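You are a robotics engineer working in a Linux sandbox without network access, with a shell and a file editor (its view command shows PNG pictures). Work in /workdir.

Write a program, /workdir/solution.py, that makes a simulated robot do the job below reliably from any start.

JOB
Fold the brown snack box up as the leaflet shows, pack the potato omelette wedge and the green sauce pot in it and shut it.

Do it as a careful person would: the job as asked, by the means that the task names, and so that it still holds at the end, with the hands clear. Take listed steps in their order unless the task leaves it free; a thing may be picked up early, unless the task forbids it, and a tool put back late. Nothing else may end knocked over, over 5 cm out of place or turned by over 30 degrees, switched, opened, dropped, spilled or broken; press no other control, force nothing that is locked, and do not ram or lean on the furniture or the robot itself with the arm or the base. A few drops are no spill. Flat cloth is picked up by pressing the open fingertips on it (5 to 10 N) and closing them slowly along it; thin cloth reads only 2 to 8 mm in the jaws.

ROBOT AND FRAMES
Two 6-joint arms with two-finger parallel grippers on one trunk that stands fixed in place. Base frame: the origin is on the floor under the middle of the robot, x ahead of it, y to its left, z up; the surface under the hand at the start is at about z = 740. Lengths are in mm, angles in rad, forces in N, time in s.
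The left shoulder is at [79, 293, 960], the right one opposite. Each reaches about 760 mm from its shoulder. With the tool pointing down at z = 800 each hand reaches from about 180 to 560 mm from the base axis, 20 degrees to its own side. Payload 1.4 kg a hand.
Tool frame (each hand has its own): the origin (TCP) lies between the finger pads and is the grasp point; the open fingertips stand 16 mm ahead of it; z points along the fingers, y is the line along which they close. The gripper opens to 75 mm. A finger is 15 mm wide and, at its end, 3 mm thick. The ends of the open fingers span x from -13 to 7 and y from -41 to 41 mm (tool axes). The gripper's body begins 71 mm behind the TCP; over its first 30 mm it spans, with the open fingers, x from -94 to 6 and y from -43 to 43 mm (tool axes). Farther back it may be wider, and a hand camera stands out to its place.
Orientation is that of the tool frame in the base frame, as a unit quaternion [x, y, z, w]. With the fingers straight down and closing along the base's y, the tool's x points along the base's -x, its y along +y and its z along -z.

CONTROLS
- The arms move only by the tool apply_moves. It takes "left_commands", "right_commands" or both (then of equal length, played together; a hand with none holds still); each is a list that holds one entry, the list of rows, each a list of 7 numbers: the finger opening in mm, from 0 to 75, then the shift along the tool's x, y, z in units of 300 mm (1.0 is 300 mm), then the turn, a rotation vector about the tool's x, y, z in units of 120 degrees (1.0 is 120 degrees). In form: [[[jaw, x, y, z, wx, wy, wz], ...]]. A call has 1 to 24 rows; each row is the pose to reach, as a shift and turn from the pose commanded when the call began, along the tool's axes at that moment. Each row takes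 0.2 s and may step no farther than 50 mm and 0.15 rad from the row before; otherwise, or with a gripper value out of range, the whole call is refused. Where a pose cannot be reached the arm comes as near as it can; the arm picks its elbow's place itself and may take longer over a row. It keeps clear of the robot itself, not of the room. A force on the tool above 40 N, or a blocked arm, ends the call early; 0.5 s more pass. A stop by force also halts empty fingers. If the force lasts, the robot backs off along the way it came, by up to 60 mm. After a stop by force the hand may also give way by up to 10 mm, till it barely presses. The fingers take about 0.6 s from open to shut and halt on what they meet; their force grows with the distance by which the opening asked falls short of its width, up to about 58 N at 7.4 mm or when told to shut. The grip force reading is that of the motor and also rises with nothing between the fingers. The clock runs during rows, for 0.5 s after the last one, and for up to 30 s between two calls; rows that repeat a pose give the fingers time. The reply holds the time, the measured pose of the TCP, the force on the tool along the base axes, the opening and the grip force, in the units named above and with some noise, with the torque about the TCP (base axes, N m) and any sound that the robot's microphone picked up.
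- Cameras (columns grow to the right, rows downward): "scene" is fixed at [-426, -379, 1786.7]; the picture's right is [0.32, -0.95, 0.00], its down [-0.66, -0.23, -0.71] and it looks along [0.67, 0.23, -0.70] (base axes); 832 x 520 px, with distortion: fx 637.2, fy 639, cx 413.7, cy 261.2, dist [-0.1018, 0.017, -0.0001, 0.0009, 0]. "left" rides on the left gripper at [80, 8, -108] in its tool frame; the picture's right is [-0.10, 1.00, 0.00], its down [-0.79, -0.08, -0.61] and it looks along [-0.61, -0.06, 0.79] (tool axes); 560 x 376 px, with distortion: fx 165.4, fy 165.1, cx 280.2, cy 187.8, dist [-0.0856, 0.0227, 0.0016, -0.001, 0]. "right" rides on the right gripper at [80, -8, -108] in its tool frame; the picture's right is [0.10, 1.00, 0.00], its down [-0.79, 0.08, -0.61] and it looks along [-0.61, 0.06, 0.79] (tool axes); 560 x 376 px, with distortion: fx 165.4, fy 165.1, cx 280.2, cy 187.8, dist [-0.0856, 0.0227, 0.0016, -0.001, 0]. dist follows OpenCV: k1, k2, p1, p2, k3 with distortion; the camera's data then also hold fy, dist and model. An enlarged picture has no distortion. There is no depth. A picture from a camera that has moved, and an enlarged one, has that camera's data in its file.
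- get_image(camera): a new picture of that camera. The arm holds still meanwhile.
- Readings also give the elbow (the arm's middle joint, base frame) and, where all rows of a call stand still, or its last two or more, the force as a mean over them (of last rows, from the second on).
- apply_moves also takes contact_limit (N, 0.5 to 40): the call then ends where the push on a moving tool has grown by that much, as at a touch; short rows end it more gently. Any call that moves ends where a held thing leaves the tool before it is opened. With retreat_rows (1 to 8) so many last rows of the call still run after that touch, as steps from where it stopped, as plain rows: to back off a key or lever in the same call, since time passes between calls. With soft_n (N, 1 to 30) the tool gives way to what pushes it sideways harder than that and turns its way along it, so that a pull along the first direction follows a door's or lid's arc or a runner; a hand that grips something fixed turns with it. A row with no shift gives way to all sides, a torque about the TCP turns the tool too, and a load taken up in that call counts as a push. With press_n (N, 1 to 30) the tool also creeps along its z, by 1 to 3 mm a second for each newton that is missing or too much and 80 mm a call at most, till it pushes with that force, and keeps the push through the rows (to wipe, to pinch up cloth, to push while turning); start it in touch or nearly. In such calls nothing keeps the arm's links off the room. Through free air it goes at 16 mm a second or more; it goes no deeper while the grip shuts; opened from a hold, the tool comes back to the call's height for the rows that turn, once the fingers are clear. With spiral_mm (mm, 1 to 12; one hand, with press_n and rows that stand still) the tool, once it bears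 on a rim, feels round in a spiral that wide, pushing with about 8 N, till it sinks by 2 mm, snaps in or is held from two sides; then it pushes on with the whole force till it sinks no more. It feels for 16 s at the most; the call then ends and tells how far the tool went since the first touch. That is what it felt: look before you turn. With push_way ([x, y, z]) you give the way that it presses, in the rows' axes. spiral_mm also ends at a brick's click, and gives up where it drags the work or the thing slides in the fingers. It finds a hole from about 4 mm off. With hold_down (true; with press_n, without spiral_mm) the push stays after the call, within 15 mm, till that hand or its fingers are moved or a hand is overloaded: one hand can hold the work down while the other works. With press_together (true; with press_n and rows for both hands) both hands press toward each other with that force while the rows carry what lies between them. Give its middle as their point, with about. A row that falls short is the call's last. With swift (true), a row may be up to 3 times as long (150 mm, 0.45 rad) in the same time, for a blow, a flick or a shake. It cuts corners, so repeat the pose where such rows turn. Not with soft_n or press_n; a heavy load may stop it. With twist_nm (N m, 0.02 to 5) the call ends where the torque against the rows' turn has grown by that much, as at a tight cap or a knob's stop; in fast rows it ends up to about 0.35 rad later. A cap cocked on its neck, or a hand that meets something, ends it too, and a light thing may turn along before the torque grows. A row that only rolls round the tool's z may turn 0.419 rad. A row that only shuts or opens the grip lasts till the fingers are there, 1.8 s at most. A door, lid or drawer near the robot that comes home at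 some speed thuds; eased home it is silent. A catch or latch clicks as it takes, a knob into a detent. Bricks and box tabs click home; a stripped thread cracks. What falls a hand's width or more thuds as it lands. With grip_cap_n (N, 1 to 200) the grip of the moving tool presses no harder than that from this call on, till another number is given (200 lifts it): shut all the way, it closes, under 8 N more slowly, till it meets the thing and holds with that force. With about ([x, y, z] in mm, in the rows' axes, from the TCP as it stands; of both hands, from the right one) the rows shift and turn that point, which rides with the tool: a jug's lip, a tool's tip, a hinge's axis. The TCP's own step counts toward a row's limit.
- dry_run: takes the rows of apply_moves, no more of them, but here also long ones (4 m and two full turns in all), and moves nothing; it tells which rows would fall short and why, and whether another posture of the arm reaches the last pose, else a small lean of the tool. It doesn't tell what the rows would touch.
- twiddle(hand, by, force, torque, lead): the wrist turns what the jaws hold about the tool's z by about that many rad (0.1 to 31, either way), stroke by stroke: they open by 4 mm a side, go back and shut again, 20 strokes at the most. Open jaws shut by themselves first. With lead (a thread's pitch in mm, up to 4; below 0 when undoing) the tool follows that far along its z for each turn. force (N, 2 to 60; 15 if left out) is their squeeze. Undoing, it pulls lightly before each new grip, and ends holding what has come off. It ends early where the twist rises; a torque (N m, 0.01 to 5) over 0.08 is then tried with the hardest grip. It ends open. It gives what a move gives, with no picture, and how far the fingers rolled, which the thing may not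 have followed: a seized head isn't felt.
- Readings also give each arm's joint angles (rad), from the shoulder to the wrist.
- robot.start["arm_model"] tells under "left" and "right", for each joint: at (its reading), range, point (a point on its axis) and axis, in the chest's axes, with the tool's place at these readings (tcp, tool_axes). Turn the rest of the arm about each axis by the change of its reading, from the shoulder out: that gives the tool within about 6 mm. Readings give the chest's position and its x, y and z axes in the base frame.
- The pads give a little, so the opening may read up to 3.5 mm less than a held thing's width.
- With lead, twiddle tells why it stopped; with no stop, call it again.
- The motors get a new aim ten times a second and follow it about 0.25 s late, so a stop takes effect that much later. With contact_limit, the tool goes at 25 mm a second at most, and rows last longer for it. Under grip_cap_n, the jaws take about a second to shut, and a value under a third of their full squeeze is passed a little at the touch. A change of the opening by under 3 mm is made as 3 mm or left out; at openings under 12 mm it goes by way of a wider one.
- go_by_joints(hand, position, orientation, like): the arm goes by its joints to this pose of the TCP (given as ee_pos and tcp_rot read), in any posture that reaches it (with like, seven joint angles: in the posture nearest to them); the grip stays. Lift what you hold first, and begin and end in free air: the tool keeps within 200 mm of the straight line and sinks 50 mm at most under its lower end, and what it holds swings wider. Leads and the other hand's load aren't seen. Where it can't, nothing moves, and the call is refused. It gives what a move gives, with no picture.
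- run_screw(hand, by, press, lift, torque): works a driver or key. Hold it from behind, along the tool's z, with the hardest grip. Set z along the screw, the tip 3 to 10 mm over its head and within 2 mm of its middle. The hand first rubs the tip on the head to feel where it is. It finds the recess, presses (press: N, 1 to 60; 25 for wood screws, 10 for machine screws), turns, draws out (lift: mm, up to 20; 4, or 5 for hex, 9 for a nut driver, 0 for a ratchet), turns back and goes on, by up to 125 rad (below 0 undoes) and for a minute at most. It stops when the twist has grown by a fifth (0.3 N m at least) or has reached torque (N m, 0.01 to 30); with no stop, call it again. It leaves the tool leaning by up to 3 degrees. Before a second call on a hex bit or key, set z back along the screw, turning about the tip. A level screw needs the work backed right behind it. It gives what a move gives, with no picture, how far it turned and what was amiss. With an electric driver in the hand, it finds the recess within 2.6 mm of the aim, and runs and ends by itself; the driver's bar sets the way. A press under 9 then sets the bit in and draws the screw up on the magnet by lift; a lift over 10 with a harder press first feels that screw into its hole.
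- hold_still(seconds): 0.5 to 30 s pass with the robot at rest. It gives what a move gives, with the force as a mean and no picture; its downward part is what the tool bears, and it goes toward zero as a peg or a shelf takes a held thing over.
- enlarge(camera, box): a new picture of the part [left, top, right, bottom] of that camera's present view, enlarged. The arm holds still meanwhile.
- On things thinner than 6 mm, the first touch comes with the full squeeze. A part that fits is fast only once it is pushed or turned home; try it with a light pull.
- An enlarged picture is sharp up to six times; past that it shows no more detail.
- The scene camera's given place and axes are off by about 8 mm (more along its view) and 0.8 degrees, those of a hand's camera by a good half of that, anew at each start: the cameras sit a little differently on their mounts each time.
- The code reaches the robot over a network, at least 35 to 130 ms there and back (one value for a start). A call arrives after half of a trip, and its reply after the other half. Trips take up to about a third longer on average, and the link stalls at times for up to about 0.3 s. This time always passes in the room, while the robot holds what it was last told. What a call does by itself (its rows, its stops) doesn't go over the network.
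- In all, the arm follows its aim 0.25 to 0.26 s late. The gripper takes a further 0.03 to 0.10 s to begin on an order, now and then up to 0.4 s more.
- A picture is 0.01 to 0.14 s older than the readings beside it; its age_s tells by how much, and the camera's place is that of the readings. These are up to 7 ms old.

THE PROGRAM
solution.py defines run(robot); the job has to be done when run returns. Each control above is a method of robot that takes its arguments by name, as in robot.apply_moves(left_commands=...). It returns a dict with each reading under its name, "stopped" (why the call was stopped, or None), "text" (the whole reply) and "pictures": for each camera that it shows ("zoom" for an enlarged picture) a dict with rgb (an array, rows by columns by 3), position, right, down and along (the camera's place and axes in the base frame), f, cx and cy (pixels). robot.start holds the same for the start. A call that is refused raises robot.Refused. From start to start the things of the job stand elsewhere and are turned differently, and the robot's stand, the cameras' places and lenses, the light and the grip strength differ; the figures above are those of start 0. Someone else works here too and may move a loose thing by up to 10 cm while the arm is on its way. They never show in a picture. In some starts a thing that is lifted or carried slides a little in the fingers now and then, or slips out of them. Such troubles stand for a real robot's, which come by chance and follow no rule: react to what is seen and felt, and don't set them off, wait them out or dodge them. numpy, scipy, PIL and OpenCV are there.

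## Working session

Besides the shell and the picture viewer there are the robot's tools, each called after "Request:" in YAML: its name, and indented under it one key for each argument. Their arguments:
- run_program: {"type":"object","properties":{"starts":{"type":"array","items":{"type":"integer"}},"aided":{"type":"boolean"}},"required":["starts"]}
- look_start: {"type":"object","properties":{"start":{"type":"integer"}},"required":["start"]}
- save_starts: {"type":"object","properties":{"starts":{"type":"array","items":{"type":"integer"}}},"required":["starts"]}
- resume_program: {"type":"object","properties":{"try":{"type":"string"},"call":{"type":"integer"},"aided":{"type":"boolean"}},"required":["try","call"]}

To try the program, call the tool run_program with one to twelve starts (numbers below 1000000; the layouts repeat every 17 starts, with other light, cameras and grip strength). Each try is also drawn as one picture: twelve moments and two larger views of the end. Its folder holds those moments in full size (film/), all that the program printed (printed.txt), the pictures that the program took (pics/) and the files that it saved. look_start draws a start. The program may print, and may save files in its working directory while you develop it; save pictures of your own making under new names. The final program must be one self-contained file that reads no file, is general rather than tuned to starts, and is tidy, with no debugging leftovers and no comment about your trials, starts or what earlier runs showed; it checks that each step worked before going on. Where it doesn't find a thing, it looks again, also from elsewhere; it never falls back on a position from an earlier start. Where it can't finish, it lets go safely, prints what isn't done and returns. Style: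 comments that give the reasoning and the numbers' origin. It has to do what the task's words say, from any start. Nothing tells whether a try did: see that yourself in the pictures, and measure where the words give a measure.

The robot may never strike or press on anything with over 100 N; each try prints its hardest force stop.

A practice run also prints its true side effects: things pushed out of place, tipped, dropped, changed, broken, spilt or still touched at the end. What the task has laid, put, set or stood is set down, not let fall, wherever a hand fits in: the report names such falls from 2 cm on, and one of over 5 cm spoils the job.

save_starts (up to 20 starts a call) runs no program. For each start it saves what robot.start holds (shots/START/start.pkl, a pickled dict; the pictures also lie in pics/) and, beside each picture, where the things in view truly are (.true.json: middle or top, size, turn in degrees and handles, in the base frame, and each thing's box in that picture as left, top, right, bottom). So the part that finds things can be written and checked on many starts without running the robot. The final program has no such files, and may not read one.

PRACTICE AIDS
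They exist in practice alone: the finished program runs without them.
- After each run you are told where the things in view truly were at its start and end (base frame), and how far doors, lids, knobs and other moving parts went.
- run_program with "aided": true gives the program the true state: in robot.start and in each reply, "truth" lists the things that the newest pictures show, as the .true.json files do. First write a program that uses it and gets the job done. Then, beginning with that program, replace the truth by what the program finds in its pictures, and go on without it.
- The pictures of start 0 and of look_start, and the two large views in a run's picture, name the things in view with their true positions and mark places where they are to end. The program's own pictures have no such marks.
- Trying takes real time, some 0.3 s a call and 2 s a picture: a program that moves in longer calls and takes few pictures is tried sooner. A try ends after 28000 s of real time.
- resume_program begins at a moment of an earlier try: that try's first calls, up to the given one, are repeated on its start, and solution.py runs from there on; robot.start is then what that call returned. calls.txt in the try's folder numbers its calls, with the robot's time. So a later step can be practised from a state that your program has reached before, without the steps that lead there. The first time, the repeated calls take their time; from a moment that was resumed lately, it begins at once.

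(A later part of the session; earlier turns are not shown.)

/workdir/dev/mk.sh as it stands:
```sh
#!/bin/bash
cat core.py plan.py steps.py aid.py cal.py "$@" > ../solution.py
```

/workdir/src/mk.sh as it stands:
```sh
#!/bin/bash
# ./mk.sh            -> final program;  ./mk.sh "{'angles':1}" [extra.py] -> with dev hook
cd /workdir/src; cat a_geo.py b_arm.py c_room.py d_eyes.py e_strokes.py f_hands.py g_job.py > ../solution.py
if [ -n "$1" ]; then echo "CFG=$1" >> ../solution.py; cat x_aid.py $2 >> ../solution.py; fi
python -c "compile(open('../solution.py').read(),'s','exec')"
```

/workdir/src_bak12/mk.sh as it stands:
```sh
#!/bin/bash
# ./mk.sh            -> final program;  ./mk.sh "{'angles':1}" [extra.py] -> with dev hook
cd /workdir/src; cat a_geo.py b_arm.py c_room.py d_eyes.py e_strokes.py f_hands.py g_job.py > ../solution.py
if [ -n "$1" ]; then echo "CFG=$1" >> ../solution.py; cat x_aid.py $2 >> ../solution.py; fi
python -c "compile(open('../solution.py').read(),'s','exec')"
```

```bash
cd /workdir/src; cat f_hands.py
```

```text
# ------------------------------------------------------------------ looking, placing and carrying

# Where both arms reach the box most freely: x, y and yaw; and how far from there counts as one unit.
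EASY_PLACE, EASY_RANGE = np.array([394, -63, -20]), np.array([45, 60, 22])
OVERLOOKS = (), (.45, 0, 1.3, 1.2), (.75, .1, 1.3, 1.48)  # postures, as for raised, that show the whole table
# For each thing: its width between the pads, and a squeeze that carries it without a dent.
GRIP = {'pot': (52, 8), 'wedge': (45, 4)}


class Hands(Eyes):
    """What all the steps share: looks, presses, and making room."""

    def __init__(self, robot):
        super().__init__(robot)
        self.overview = []  # the last pictures of the whole table
        self.latched = False
        self.packed = set()
        self.unsure = {}  # the creases that a step has begun on, with the range in which each may now be

    def in_base(self, path):
        waypoints = [w if isinstance(w, tuple) else (w,) for w in path]
        return [(self.box @ w[0], *w[1:2], *(self.box[:3, :3] @ push for push in w[2:])) for w in waypoints]

    def move(self, arm, path, **options):
        """As go, for a path in the box frame."""
        self.go(arm, self.in_base(path), **options)

    def tips_in_box(self, arm):
        return apply(inv(self.box), arm.tips()[:3, 3])

    def survey(self):
        """Three pictures of the table from each hand, taken from above the leaflet's top."""
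        self.overview = []
        for arm in self.arms:
            self.go_home(arm)
        for arm in self.arms:
            for joints in OVERLOOKS:
                self.travel(arm, self.raised(arm, *joints), 75)
                self.overview.append(self.snap(arm))
            self.go_home(arm)

    def seek(self, name):
        """Find a thing in the overview; failing that, in new pictures from nearer and from farther out."""
        if self.find_thing(name, self.overview, (520, 100), 340) > FOUND:
            return
        self.survey()
        views = list(self.overview)
        for arm in self.arms:
            for joints in ((-.4, .3, 1.1, 1.1), (.1, .5, .8, 1.3), (.5, .5, .8, 1.3)):
                self.travel(arm, self.raised(arm, *joints), 75)
                views.append(self.snap(arm))
            self.go_home(arm)
        for some in [views] + [[view] for view in views]:
            if self.find_thing(name, some, (520, 100), 420) > FOUND:
                return
        raise Setback(f'the {name} is not to be seen')

    def calibrate(self, arm, count=9):
        """Picture the flat blank from postures that differ as much as can be: this shows the arm's errors."""
        chance, weights = np.random.default_rng(0), [2, 1, 1, 1.5, 1.5, 1]
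        T = pose(apply(self.box, chance.uniform([-150, -170, 85], [150, 170, 170], (2000, 3))), ANY[chance.integers(len(ANY), size=2000)])
        eye, (q, spare, _) = (T @ CAMERA)[:, :3, 3], arm.posture(T)
        target = eye + T[:, :3, 2] * ((TABLE - eye[:, 2]) / T[:, 2, 2])[:, None]
        good = (spare > 20) & (self.free_room(arm, T, 0) > 35) & (norm(target - self.box[:3, 3]) < 130)
        T, q, chosen = T[good], q[good] * weights, []
        while len(chosen) < min(count, len(q)):
            chosen.append(np.argmax(norm(q[:, None] - np.r_[q[chosen], [q.mean(0)]]).min(1)))
        while chosen:
            nearest = chosen.pop(np.argmin(abs(q[chosen] - arm.q * weights).max(1)))
            self.travel(arm, T[nearest], 0)
            self.follow([self.snap(arm)], 0)
        self.go_home(arm)

    def viewpoints(self, arm, target, count):
        """Reachable poses all round a point in the box frame that have it in the free part of the picture."""
        chance = np.random.default_rng(0)
        R = ANY[chance.integers(len(ANY), size=1500)]
        # The fingers hide the picture's lower middle, so the point may lie up to 50 degrees to either side of them.
        rays = unit(np.c_[chance.uniform([-.55, -1.2], [-.12, 1.2], (len(R), 2)), np.ones(len(R))])
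        eyes = target - (R @ rays[..., None])[..., 0] * chance.uniform(190, 330, (len(R), 1))
        T = pose(eyes - R @ CAMERA[:3, 3], R)
        T = T[(T[:, 2, 3] > 40) & (arm.posture(self.box @ T)[1] > 15)]
        room = np.minimum(self.room(arm, self.box @ T, 0), box_room(T, 0, self.angles))
        return self.box @ T[room > 28][:count]

    def inspect(self, ranges, count=2, arm=None):
        """Measure the creases named in ranges, whose angles may be anywhere from low to high.

        The pictures are taken from where the outline tells most about them. Only the given arm moves, if any is.
        """
        names, views, options = list(ranges), [], []
        target = np.mean([corners.mean(0) for name, corners in zip(NAMES, panel_corners(self.angles)) if name in ranges], 0)
        for seer in [arm] if arm else self.arms:
            T = self.viewpoints(seer, target, 50)
            for T in T[self.from_other(seer, T, 0) > 15] if arm else T:
                options.append((seer, T, self.telling(seer.view.moved(T), names)))
        known = np.eye(len(names)) / 8 ** 2
        while options and len(views) < count:
            seer, T, told = options.pop(np.argmax([
                np.linalg.slogdet(known + told)[1] / len(names) - .12 * abs(seer.posture(T)[0] - seer.q).max() for seer, T, told in options]))
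            known = known + told
            if not arm:
                self.go_home(self.other(seer))
            self.travel(seer, T, 0)
            views.append(self.snap(seer))
            options = [option for option in options if norm((option[1] @ CAMERA - T @ CAMERA)[:3, 3]) > 90]
        self.measure(views, ranges)
        self.unsure = {}

    def measure(self, views, ranges):
        # Back wall and lid make up for each other, so neither can be found alone.
        pair = {name: ranges[name] for name in OPEN if name in ranges}
        before, fits = (self.state(), self.spread), []
        for again in range(2):
            for group in [pair] * bool(pair) + [{name: span} for name, span in ranges.items() if name not in pair]:
                self.scan(views, group)
            self.doubt(ANGLE_PART, [min(8, np.ptp(ranges[name]) / 5) if name in ranges else .5 for name in CREASES])
            fits.append((*self.follow(views), self.state(), self.spread))
            if again or fits[0][0] > .8 * fits[0][1]:
                break
            # A box that has shifted misleads the search, so it is repeated from where the box now seems to be.
            box = self.box
            self.set_state(before[0].copy())
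            self.box, self.spread = box, before[1].copy()
        agree, sought, x, self.spread = max(fits, key=lambda fit: 1.6 * fit[0] - .6 * fit[1])
        self.set_state(x)
        self.expect(**{name: np.clip(self.angles[name], low - 2, high + 2) for name, (low, high) in ranges.items()})
        return agree, sought

    def approach(self, arm, T, jaw):
        """Come to a stroke's first pose and look again, since the box may have been moved meanwhile."""
        before = self.box
        self.travel(arm, self.box @ T, jaw)
        agree, sought = self.follow([self.snap(arm)])
        if np.greater(distance(before, self.box), (14, .08)).any() or agree < .3 * sought - 10:
            raise Setback('the box is not where it was')

    def press(self, arm, path, jaw, force):
        self.approach(arm, path[0], jaw)
        T = path[1]
        # The last millimetres and the first newtons come slowly: a fingertip that lands at 30 mm/s strikes with 40 N.
        pushes = [(T, jaw, -push * UP) for push in (1, 2, 3, 5, .5 * force, force)]
        self.move(arm, [shift(T, z * UP) for z in (20, 10, 7, 5, 3, 1.5, 0)] + pushes)
        # Under this push the arm bends, so that its readings put the fingertips up to 8 mm too low.
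        if not -14 < self.tips_in_box(arm)[2] - T[2, 3] < 7:
            raise Setback(f'the {arm.name} fingertips did not come down on the card')

    def let_up(self, arm):
        self.go(arm, [arm.aim, shift(arm.aim, 8 * UP)], hold=0)
        self.withdraw(arm)

    def grip_wall(self, arm, path):
        self.approach(arm, path[0], 32)
        self.move(arm, [path[2], (path[2], 0)], hold=5, grip_cap_n=25)
        if arm.opening > 12 or self.tips_in_box(arm)[2] > 52:
            raise Setback('the wall is not between the fingers')

    def let_go(self, arm, jaw=30):
        self.go(arm, [arm.aim], hold=0)
        self.go(arm, [(arm.aim, jaw)], hold=3, grip_cap_n=200)
        self.withdraw(arm)

    def best_plan(self, box, demand, **options):
        """A demand lists alternatives, each the arguments of plan; either arm may take the lead."""
        return max((self.plan(arm, box, *choice, **options) for choice in demand for arm in self.arms),
                   key=lambda plan: plan.merit)

    def arrange(self, *demands):
        """Bring the box to where all the demands can be met, clear things away, and plan the first demand."""
        for moves in range(5):
            goal, _ = self.placement(demands, content=moves > 0 or not self.handles())
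            stays = goal is self.box
            self.clear_way(goal, demands[0], 12 if stays or self.handles() else 28)  # a sliding blank may turn a little
            if stays:
                break
            self.drag(goal)
        plan = self.best_plan(self.box, demands[0], ignore=self.packed)
        if plan.room < -8:
            raise Setback('there is no room for the hands')
        if len(plan.paths) == 1:
            self.go_home(self.other(plan.arm))
        return plan

    def clear_way(self, goal, demand, margin):
        """Park the things that the box would meet on its way to the goal, or the hands when it is there."""
        on_the_way = [between(self.box, goal, part) for part in np.linspace(0, 1, 6)]
        for name in sorted(set(self.things) - self.packed):
            footprint = apply(self.things[name], FOOTPRINT[name])
            without, beside = (self.best_plan(goal, demand, ignore=set(self.things) - there, effort=1).room
                               for there in (set(), {name}))
            if self.from_card(footprint, on_the_way).min() < margin or beside < min(without, 6) - 3:
                self.park(name, on_the_way)

    def handles(self):
        """The walls by which the box can be towed."""
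        return [name for name in ('wall+', 'wall-') if 75 < self.angles[name] < 110] + ['front'] * self.latched

    def from_card(self, points, boxes):
        """The least distance of points from any panel, with the box at any of these poses."""
        return np.min([panel_distance(name, box @ frame, points)
                       for box in boxes for name, frame in panel_frames(self.angles).items()], 0)

    def box_fits(self, boxes):
        """The room that the box has at these poses: off the leaflet and the beam, with its weight on the table."""
        points = apply(boxes, folded(panel_frames(self.angles), EDGE_PANEL[::6], np.c_[EDGES[::6, 2:4], 0 * EDGES[::6, 0]]))
        weight = apply(boxes, [(x, y, 0) for x in (-70, 70) for y in (-55, 55)] + [(0, -150, 0)])
        return np.minimum(np.minimum(self.leaflet_distance(points) - 18, beam_distance(points) - 10).min(-1),
                          self.inside_edge(weight).min(-1))

    def judge(self, box, first, *later):
        """The merit and the room of demands with the box at that pose, things aside. For later ones it can still be moved."""
        plans = [self.best_plan(box, first, ignore=self.things, effort=1)]
        if plans[0].room < -25:
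            return -999, plans[0].room
        plans += [self.best_plan(box, demand, ignore=self.things, effort=1) for demand in later]
        worst = 0 if self.handles() else -30
        return plans[0].merit + sum(max(plan.merit, worst) for plan in plans[1:]), min(plan.room for plan in plans)

    def placement(self, demands, content):
        """Where the box should lie, with its merit: where it is if that will do, else as near to the easy place as it may."""
        now = flat(self.box)
        score, room = self.judge(self.box, *demands)
        remote = norm((now - EASY_PLACE) / EASY_RANGE)
        best, enough = (self.box, score - 2 * remote, room), 0
        if room >= 6 and (content or remote < 2.5):
            return best[:2]
        # With no wall to hold it by, the blank can be shifted but not turned.
        yaws = EASY_PLACE[2] + np.arange(-84, 85, 12) if self.handles() else now[2:]
        places = np.array([(*(EASY_PLACE[:2] + (x, y)), yaw) for x in range(-100, 200, 25) for y in range(-210, 240, 30) for yaw in yaws])
        poses = [np.array([on_table(*place) for place in now + (places - now) * part]) for part in (1, .75, .5, .25)]
        # The way there need be no clearer than where the box lies now.
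        good = (self.box_fits(poses[0]) > 0) & (np.min([self.box_fits(T) for T in poses[1:]], 0) > min(self.box_fits(self.box), 0) - 3)
        cost = 2 * norm((places - EASY_PLACE) / EASY_RANGE) + (.5 if self.handles() else 3) * norm((places - now) / EASY_RANGE) + 4
        for k in np.flatnonzero(good)[np.argsort(cost[good])][:260]:
            score, room = self.judge(poses[0][k], *demands)
            if score - cost[k] > best[1]:
                best = poses[0][k], score - cost[k], room
            enough += best[2] >= 6
            if enough > 10:
                break
        return best[:2]

    def drag(self, goal):
        """Move the box toward a pose: by a wall if one stands, else under the open fingertips."""
        kinds = [(wall_handles(name, self.angles), True) for name in self.handles()]
        kinds += [(slides(self.angles), False)] * (not self.latched)
        options = []
        for part, (strokes, firm), arm in itertools.product((1, .5, .25), kinds, self.arms):
            end = between(self.box, goal if firm else pose(goal[:3, 3], self.box[:3, :3]), part)
            T = np.array([between(self.box, end, k) for k in (0, .33, .67, 1)])[:, None, None] @ strokes.T
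            q, spare, _ = arm.posture(T)
            room = np.minimum(spare, self.room(arm, T, strokes.jaw, self.packed)).min((0, 2)) - 12 * (not firm)
            if not firm:
                room = np.minimum(room, self.inside_edge(hand_points(COARSE[[0, 4]], T, 70)).min((0, 2, 3)) - 25)
            room = np.where(abs(np.diff(q, axis=0)).max((0, 2, 3)) > 2, -99, np.minimum(room, strokes.room))
            score = merit(room) - strokes.cost + 20 * part + 25 * firm - 99 * (room < -6)
            options.append((score.max(), arm, strokes.T[score.argmax()], end, firm))
        score, arm, path, end, firm = max(options, key=lambda option: option[0])
        if score < -50:
            raise Setback('no hand can move the box')
        self.go_home(self.other(arm))
        (self.tow if firm else self.slide)(arm, path, end)

    def tow(self, arm, path, end):
        self.grip_wall(arm, path)
        start, grip = self.box, inv(self.box) @ arm.tips()
        self.go(arm, [end @ inv(self.box) @ arm.aim], step=12, twist=.05, hold=3)
        self.box = on_table(*flat(arm.tips() @ inv(grip)))
        self.doubt(BOX_PART, [4, 4, 2])
        self.things.update({name: self.box @ inv(start) @ self.things[name] for name in self.packed})
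        self.let_go(arm)
        self.follow([self.snap(arm)])

    def slide(self, arm, path, end):
        self.press(arm, path, 70, 15)
        way, grip = end[:3, 3] - self.box[:3, 3], inv(self.box) @ arm.tips()
        # The soft arm is led by the table's friction, about a third of the push.
        push = 5 * unit(way) - 15 * UP
        self.go(arm, [(arm.aim, 70, push), (shift(arm.aim, way), 70, push)], step=10, hold=2)
        self.box = on_table(*flat(arm.tips() @ inv(grip)))
        self.doubt(BOX_PART, [15, 15, 6])
        arm.aim = shift(arm.aim, (arm.tips() - arm.aim)[:3, 3] * [1, 1, 0])
        self.go(arm, [(arm.aim, 70, -10 * UP)], hold=0)
        self.let_up(arm)
        near = self.snap(arm)
        self.travel(arm, self.raised(arm, *OVERLOOKS[1]), 75)
        self.follow([near, self.snap(arm)])

    def park(self, name, boxes):
        """Set a thing aside, on this table and well clear of the box at all these poses."""
        grid = table_grid((520, 100), 240, 12)
        floor = cv2.dilate(agreement(self.overview, by_colour(like_floor), grid), np.ones((9, 9), 'u1'))
        spots = grid[floor < .3]
        clear = [self.from_card(spots, boxes + [on_table(*EASY_PLACE)]), 1.5 * self.inside_edge(spots), self.leaflet_distance(spots)]
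        clear += [norm(spots - place[:3, 3]) - 10 for other, place in self.things.items() if other != name]
        cost = .05 * norm(spots - [430, 170, TABLE]) - .25 * np.minimum(np.min(clear, 0), 115)
        cost[np.min(clear, 0) < 55] = np.inf
        best = []
        while len(best) < 16 and cost.min() < np.inf:
            best.append((cost.min(), spots[cost.argmin()]))
            cost[norm(spots - best[-1][1]) < 45] = np.inf
        places = np.array([inv(self.box) @ on_table(*spot[:2], yaw) for _, spot in best for yaw in range(0, 360, 45)])
        if not best or not self.carry(name, places, np.repeat([cost for cost, _ in best], 8)):
            self.rake(name)

    def rake(self, name):
        """Draw a thing that no hand can grasp toward a shoulder."""
        place, options = self.things[name], []
        for arm, length, angle in itertools.product(self.arms, (70, 35), range(-60, 61, 15)):
            way = length * turn(z=angle) @ unit((arm.points[0] - place[:3, 3]) * [1, 1, 0])
            track = place[:3, 3] + np.outer([.5, 1], way)
            clear = [self.from_card(track, [self.box]), self.leaflet_distance(track)]
            clear += [norm(track - T[:3, 3]) - 35 for other, T in self.things.items() if other != name]
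            if np.min(clear) > 45:
                strokes = rakes(name, inv(self.box) @ place, way @ self.box[:3, :3], self.angles)
                (k, *_), (room, *_), (score, *_) = self.rate(arm, strokes, self.box, (name,))
                options.append((score + .2 * length * cosd(angle), room, arm, strokes.T[k], way))
        _, room, arm, path, way = max(options, key=lambda option: option[0], default=(0, -99, None, None, None))
        if room < -5:
            raise Setback(f'no hand can reach the {name}')
        self.go_home(self.other(arm))
        self.travel(arm, self.box @ path[0], 0)
        self.check_thing(name, arm)
        path = shift(self.box @ path, self.things[name][:3, 3] - place[:3, 3])
        # A push of 1 N keeps the fingers down behind it, and leaves no dent.
        push = .7 * unit(way) - UP
        self.go(arm, [shift(path[1], 15 * UP), path[1], (path[1], 0, push), (path[2], 0, push), path[2], path[3]], step=8)
        self.find_thing(name, [self.snap(arm)], place[:3, 3] + way / 2, 120)
        raise Setback(f'the {name} had to be drawn nearer first')

    def check_thing(self, name, arm, close=False):
        """It may have been moved while the arm was on its way. From close by, a finger may hide it."""
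        place = self.things[name]
        self.find_thing(name, [self.snap(arm)], place[:3, 3], 120, place[2, 3] - TABLE)
        if close:
            self.things.setdefault(name, place)
        if name not in self.things or np.greater(distance(place, self.things[name]), (14, .25)).any():
            raise Setback(f'the {name} is not where it was')

    def carry(self, name, places, cost):
        """Take a thing to the best of these places in the box frame; False where no hand can."""
        def descents(T, jaw, **options):
            return Strokes([shift(T, z * UP) for z in np.linspace(0, height, 4)], jaw, [self.angles] * 4, **options)

        width, (G, effort) = GRIP[name][0], grasps(name)
        height = 100 if self.angles['wall+'] > 20 else 50
        takes, options = descents(inv(self.box) @ self.things[name] @ G, min(width + 28, 75), cost=effort, tags=G), []
        for arm in self.arms:
            index, room, score = self.rate(arm, takes, self.box, (name,))
            grips = np.array([takes.tags[k] for k in index[room > -3]]).reshape(-1, 4, 4)
            if len(grips):
                puts = descents((places @ grips[:, None]).reshape(-1, 4, 4), width + 10,
                                cost=(cost - score[room > -3, None]).ravel(), tags=list(np.ndindex(len(grips), len(places))))
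                (k, *_), (room, *_), (score, *_) = self.rate(arm, puts, self.box, (name,))
                if room > -3:
                    options.append((score, arm, grips[puts.tags[k][0]], places[puts.tags[k][1]]))
        if not options:
            return False
        _, arm, grip, place = max(options, key=lambda option: option[0])
        self.go_home(self.other(arm))
        self.take_up(arm, name, grip, height)
        self.travel(arm, shift(self.box @ place @ grip, height * UP), pace=.5)
        self.set_down(arm, name, place, grip)
        return True

    def take_up(self, arm, name, grip, height):
        (width, squeeze), place = GRIP[name], self.things[name]
        self.travel(arm, shift(place @ grip, max(height, 70) * UP), min(width + 28, 75))
        for hover in (34, 0):
            self.check_thing(name, arm, close=not hover)
            self.go(arm, [shift(self.things[name] @ grip, hover * UP)], step=12)
        self.go(arm, [(arm.aim, width + 8)])
        self.go(arm, [(arm.aim, 0)], hold=10, grip_cap_n=squeeze)
        if abs(arm.opening - width) > 12:
            raise Setback(f'the {name} is not between the fingers')
        self.load = arm, name, arm.aim
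        del self.things[name]
        # A grip that will not hold should show it while the thing is still low.
        self.go(arm, [shift(arm.aim, 16 * UP)], step=4, hold=4)
        self.go(arm, [shift(self.load[2], height * UP)], step=12)

    def set_down(self, arm, name, place, grip):
        before = self.box
        self.follow([self.snap(arm)])
        if np.greater(distance(before, self.box), (14, .08)).any() or arm.opening < GRIP[name][0] - 15:
            raise Setback(f'the box or the {name} is not where it was')
        self.move(arm, [shift(place @ grip, 20 * UP)], step=15, hold=0)
        self.move(arm, [shift(place @ grip, -UP)], step=5, hold=2)
        self.release_load(arm)
        self.things[name] = self.box @ place
        if name == 'pot':  # it is round, and find_thing gives it no turn either
            self.things[name] = pose(self.things[name][:3, 3])

    def release_load(self, arm):
        arm.jaw = arm.opening + 10
        self.go(arm, [arm.aim], hold=3, grip_cap_n=200)
        self.load = None
        self.go(arm, [shift(arm.aim, 100 * UP)], step=15)
```

```bash
sleep 45; cat /tmp/d1.txt | tail -n +16; cd /workdir/src; ./mk.sh "{}"; wc -l ../solution.py; cat x_aid.py
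```

```text
    (1s) D[394,-123,-12] liftl+:R13 foldl+:R22 lifter:R9 t D[419,-93,-20] liftl-:R15 foldl-:L19 earr+:L17 earr-:L17 t D[319,-122,-32] front:L7 t D[394,-63,-20] liftap:R15 foldap:R17 raise_lid:L8 pot:R50 rakew wedge:L44 lower_lid:L32 tuck_flap:L48 press_lid:R24
7 OK [ 391. -200.  -18.] calls 254 pics 69 sim 739 cpu 42 
    (1s) liftl+:R15 foldl+:R17 lifter:R14 pot:L0 Pp[364,256] t D[419,-63,-32] liftl-:R15 foldl-:L24 earr+:L17 earr-:L17 t D[419,-123,4] front:L5(17s) liftap:R15 foldap:R10 t D[394,-63,-20] raise_lid:L8 pot:L0 wedge:L28 lower_lid:L32 tuck_flap:L48 press_lid:R24
2357 ../solution.py

# ---- dev hook
import pickle,sys,time,traceback,base64,os
np.set_printoptions(precision=1,suppress=True,linewidth=200)
SHORT={'right ear':'ear-','left ear':'ear+','right side wall':'wall-','left side wall':'wall+','front wall':'front','wall top':'top','inner wall':'inner','back wall':'back','lid':'lid','lid flap':'flap'}
LOG=open('log.txt','w'); REC=[]; CFG=globals().get('CFG',{})
def log(*a): print(*a,file=LOG,flush=True)
def fa(A): return ' '.join(f'{n}={A[n]:.0f}' for n in CREASES if n in A and abs(A[n])>.6)
class Spy:
    def __init__(s,r): s.r=r; s.start=r.start; s.Refused=r.Refused; s.n=0; s.T={}; s.A={}; s.t=0; s.see(r.start)
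    def see(s,o):
        s.t=o.get('time',s.t); T={t['name'].replace('brown snack box ','').replace('brown snack ',''):t for t in o.get('truth',[])}; s.T.update(T)
        s.A.update({SHORT[n]:t['now'] for n,t in T.items() if n in SHORT and 'now' in t}); s.last=o
    def __getattr__(s,k):
        def f(**kw):
            s.n+=1; o=getattr(s.r,k)(**kw); s.see(o); h=[l for l in o['text'].split('\n') if 'heard' in l]
            if o.get('stopped') or h: log('   !',s.n,o.get('stopped'),*h)
            if 'out of reach' in o['text']: log('   !',s.n,*[l for l in o['text'].split('\n') if 'out of reach' in l])
            return o
        return f
    told={}
    def news(s):
        d={n:a for n,a in s.A.items() if abs(a-s.told.get(n,0))>.9}; s.told={**s.told,**d}; return ' '.join(f'{n}={a:.0f}' for n,a in d.items())
    def tbox(s):
        b=s.T.get('box'); return f"[{b['centre'][0]:.0f} {b['centre'][1]:.0f} {(b['yaw']+360)%360-180:.0f} t{b.get('tilt',0):.0f}]" if b else ''
def pack_view(v):
    d=dict(v.__dict__); d['arm']=v.arm.name; d.pop('colours'); return d
def pack_arm(a): return dict(a.__dict__,view=None)
_Job=Job
class Job(_Job):
    def snap(s,arm):
        v=super().snap(arm); v.png=cv2.imencode('.png',s.robot.last['pictures'][arm.name]['rgb'])[1]; v.n=s.robot.n; return v
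    def go_together(s,paths,**k):
        super().go_together(paths,**k); f=sys._getframe(1)
        while f.f_code.co_name in('go','move'): f=f.f_back
        if f.f_code.co_name!='travel' and s.box is not None:
            for a in paths: log(f'    {s.robot.n} {f.f_code.co_name}',a.name[0],s.tips_in_box(a).round(),'err',((a.tips()-a.aim)[:3,3]@s.box[:3,:3]).round(),f'jaw {a.opening:.0f} |',s.robot.news(),s.robot.tbox())
    ranges=None
    def measure(s,views,ranges):
        s.ranges=ranges; s.before=s.state(),s.spread.copy(); r=super().measure(views,ranges); s.ranges=None; return r
    def follow(s,views,*a):
        x,P=s.before if s.ranges is not None else(s.state(),s.spread.copy()); r=super().follow(views,*a); A=s.robot.A
        REC.append(dict(n=s.robot.n,step=s.title,ranges=s.ranges,args=a,x=x,P=P,views=[pack_view(v) for v in views],A=dict(A),T=pickle.loads(pickle.dumps(s.robot.T)),after=s.state(),card=[a.card for a in s.arms],things=dict(s.things),r=r))
        bad={n:f'{s.angles[n]:.0f}/{A[n]:.0f}' for n in A if abs(s.angles[n]-A[n])>4}
        log(f'  {s.robot.n} see',list(s.ranges or[]),len(views),'%d/%d'%tuple(r),flat(s.box),s.robot.tbox(),bad or'',''if A else fa(s.angles))
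        if CFG.get('angles'): s.angles={**s.angles,**A}
        return r
    def find_thing(s,name,views,*a):
        r=super().find_thing(name,views,*a); t=[t for n,t in s.robot.T.items() if name in n.split()]
        REC.append(dict(n=s.robot.n,thing=name,args=a,x=s.state(),views=[pack_view(v) for v in views] if len(views)<3 else[],T=t,card=[a.card for a in s.arms],r=r))
        log(f'  {s.robot.n} {name} {r:.2f}',flat(s.things[name]) if name in s.things else None,*[(np.round(q['centre']),round(q['yaw'])) for q in t]); return r
    title='prepare'
    def next_step(s):
        r=super().next_step(); s.title=r and ' '.join([r[0].__name__,*r[1:]]); log(f'== {s.robot.n} t{s.robot.t:.0f}',s.title,'|',fa(s.angles),'| true',fa(s.robot.A)); s.steps.append(s.title)
        d={k:v for k,v in s.__dict__.items() if k not in('robot','overview','arms')}; d['arms']=[pack_arm(a) for a in s.arms]; d['overview']=[pack_view(v) for v in s.overview]
        pickle.dump(d,open(f'state{s.robot.n}.pkl','wb'))
        if s.title and s.title.startswith(CFG.get('stop','#')): return None
        return r
    def arrange(s,*d):
        t=time.process_time(); p=super().arrange(*d); log(f'  plan {p.arm.name} room {p.room:.0f} cpu {time.process_time()-t:.0f}',*[f'z{P[1,:3,2]}x{P[1,:3,0]}' for P in p.paths]); return p
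    def recover(s): log('  RECOVER'); s.steps.append('!'); super().recover()
def unpack_view(d,arms):
    v=View.__new__(View); v.__dict__.update(d); v.arm=arms[d['arm']=='right']; v.colours=colours_of(cv2.imdecode(d['png'],1)); return v
def run(robot):
    r=Spy(robot)
    if 'state' in CFG:
        if not isinstance(CFG['state'],str): CFG['state']=min(['/workdir/runs/%s/state%d.pkl'%x for x in CFG['state']],key=lambda p:sum(norm(a['q']-np.array(robot.start[a['name']+'_joint angles'])[JOINTS]) for a in pickle.load(open(p,'rb'))['arms']))
        d=pickle.load(open(CFG['state'],'rb')); job=Job.__new__(Job); arms=[Arm.__new__(Arm) for _ in HANDS]
        for a,x in zip(arms,d['arms']): a.__dict__.update(x)
        job.__dict__.update({**dict(missed=[],walls=['wall+','wall-'],prepared=True,set_back=False,unsure={},tries=collections.Counter()),**d},robot=r,arms=arms,overview=[unpack_view(v,arms) for v in d['overview']]); [setattr(v.arm,'view',v) for v in job.overview]; r.n=int(CFG['state'].split('state')[-1][:-4]); r.A=dict(job.angles) if r.T else{}
    else: job=Job(r)
    job.steps=[]
    try: finish(job)
    except Exception: log(traceback.format_exc()); print(traceback.format_exc()[-500:])
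    finally:
        pickle.dump(([pack_arm(a) for a in job.arms],REC),open('rec.pkl','wb'))
        print(f't{r.t:.0f} n{r.n}',','.join(str(t).replace('fold_ear','').replace('fold','F').replace('lift','L').replace(' ','') for t in job.steps))
```

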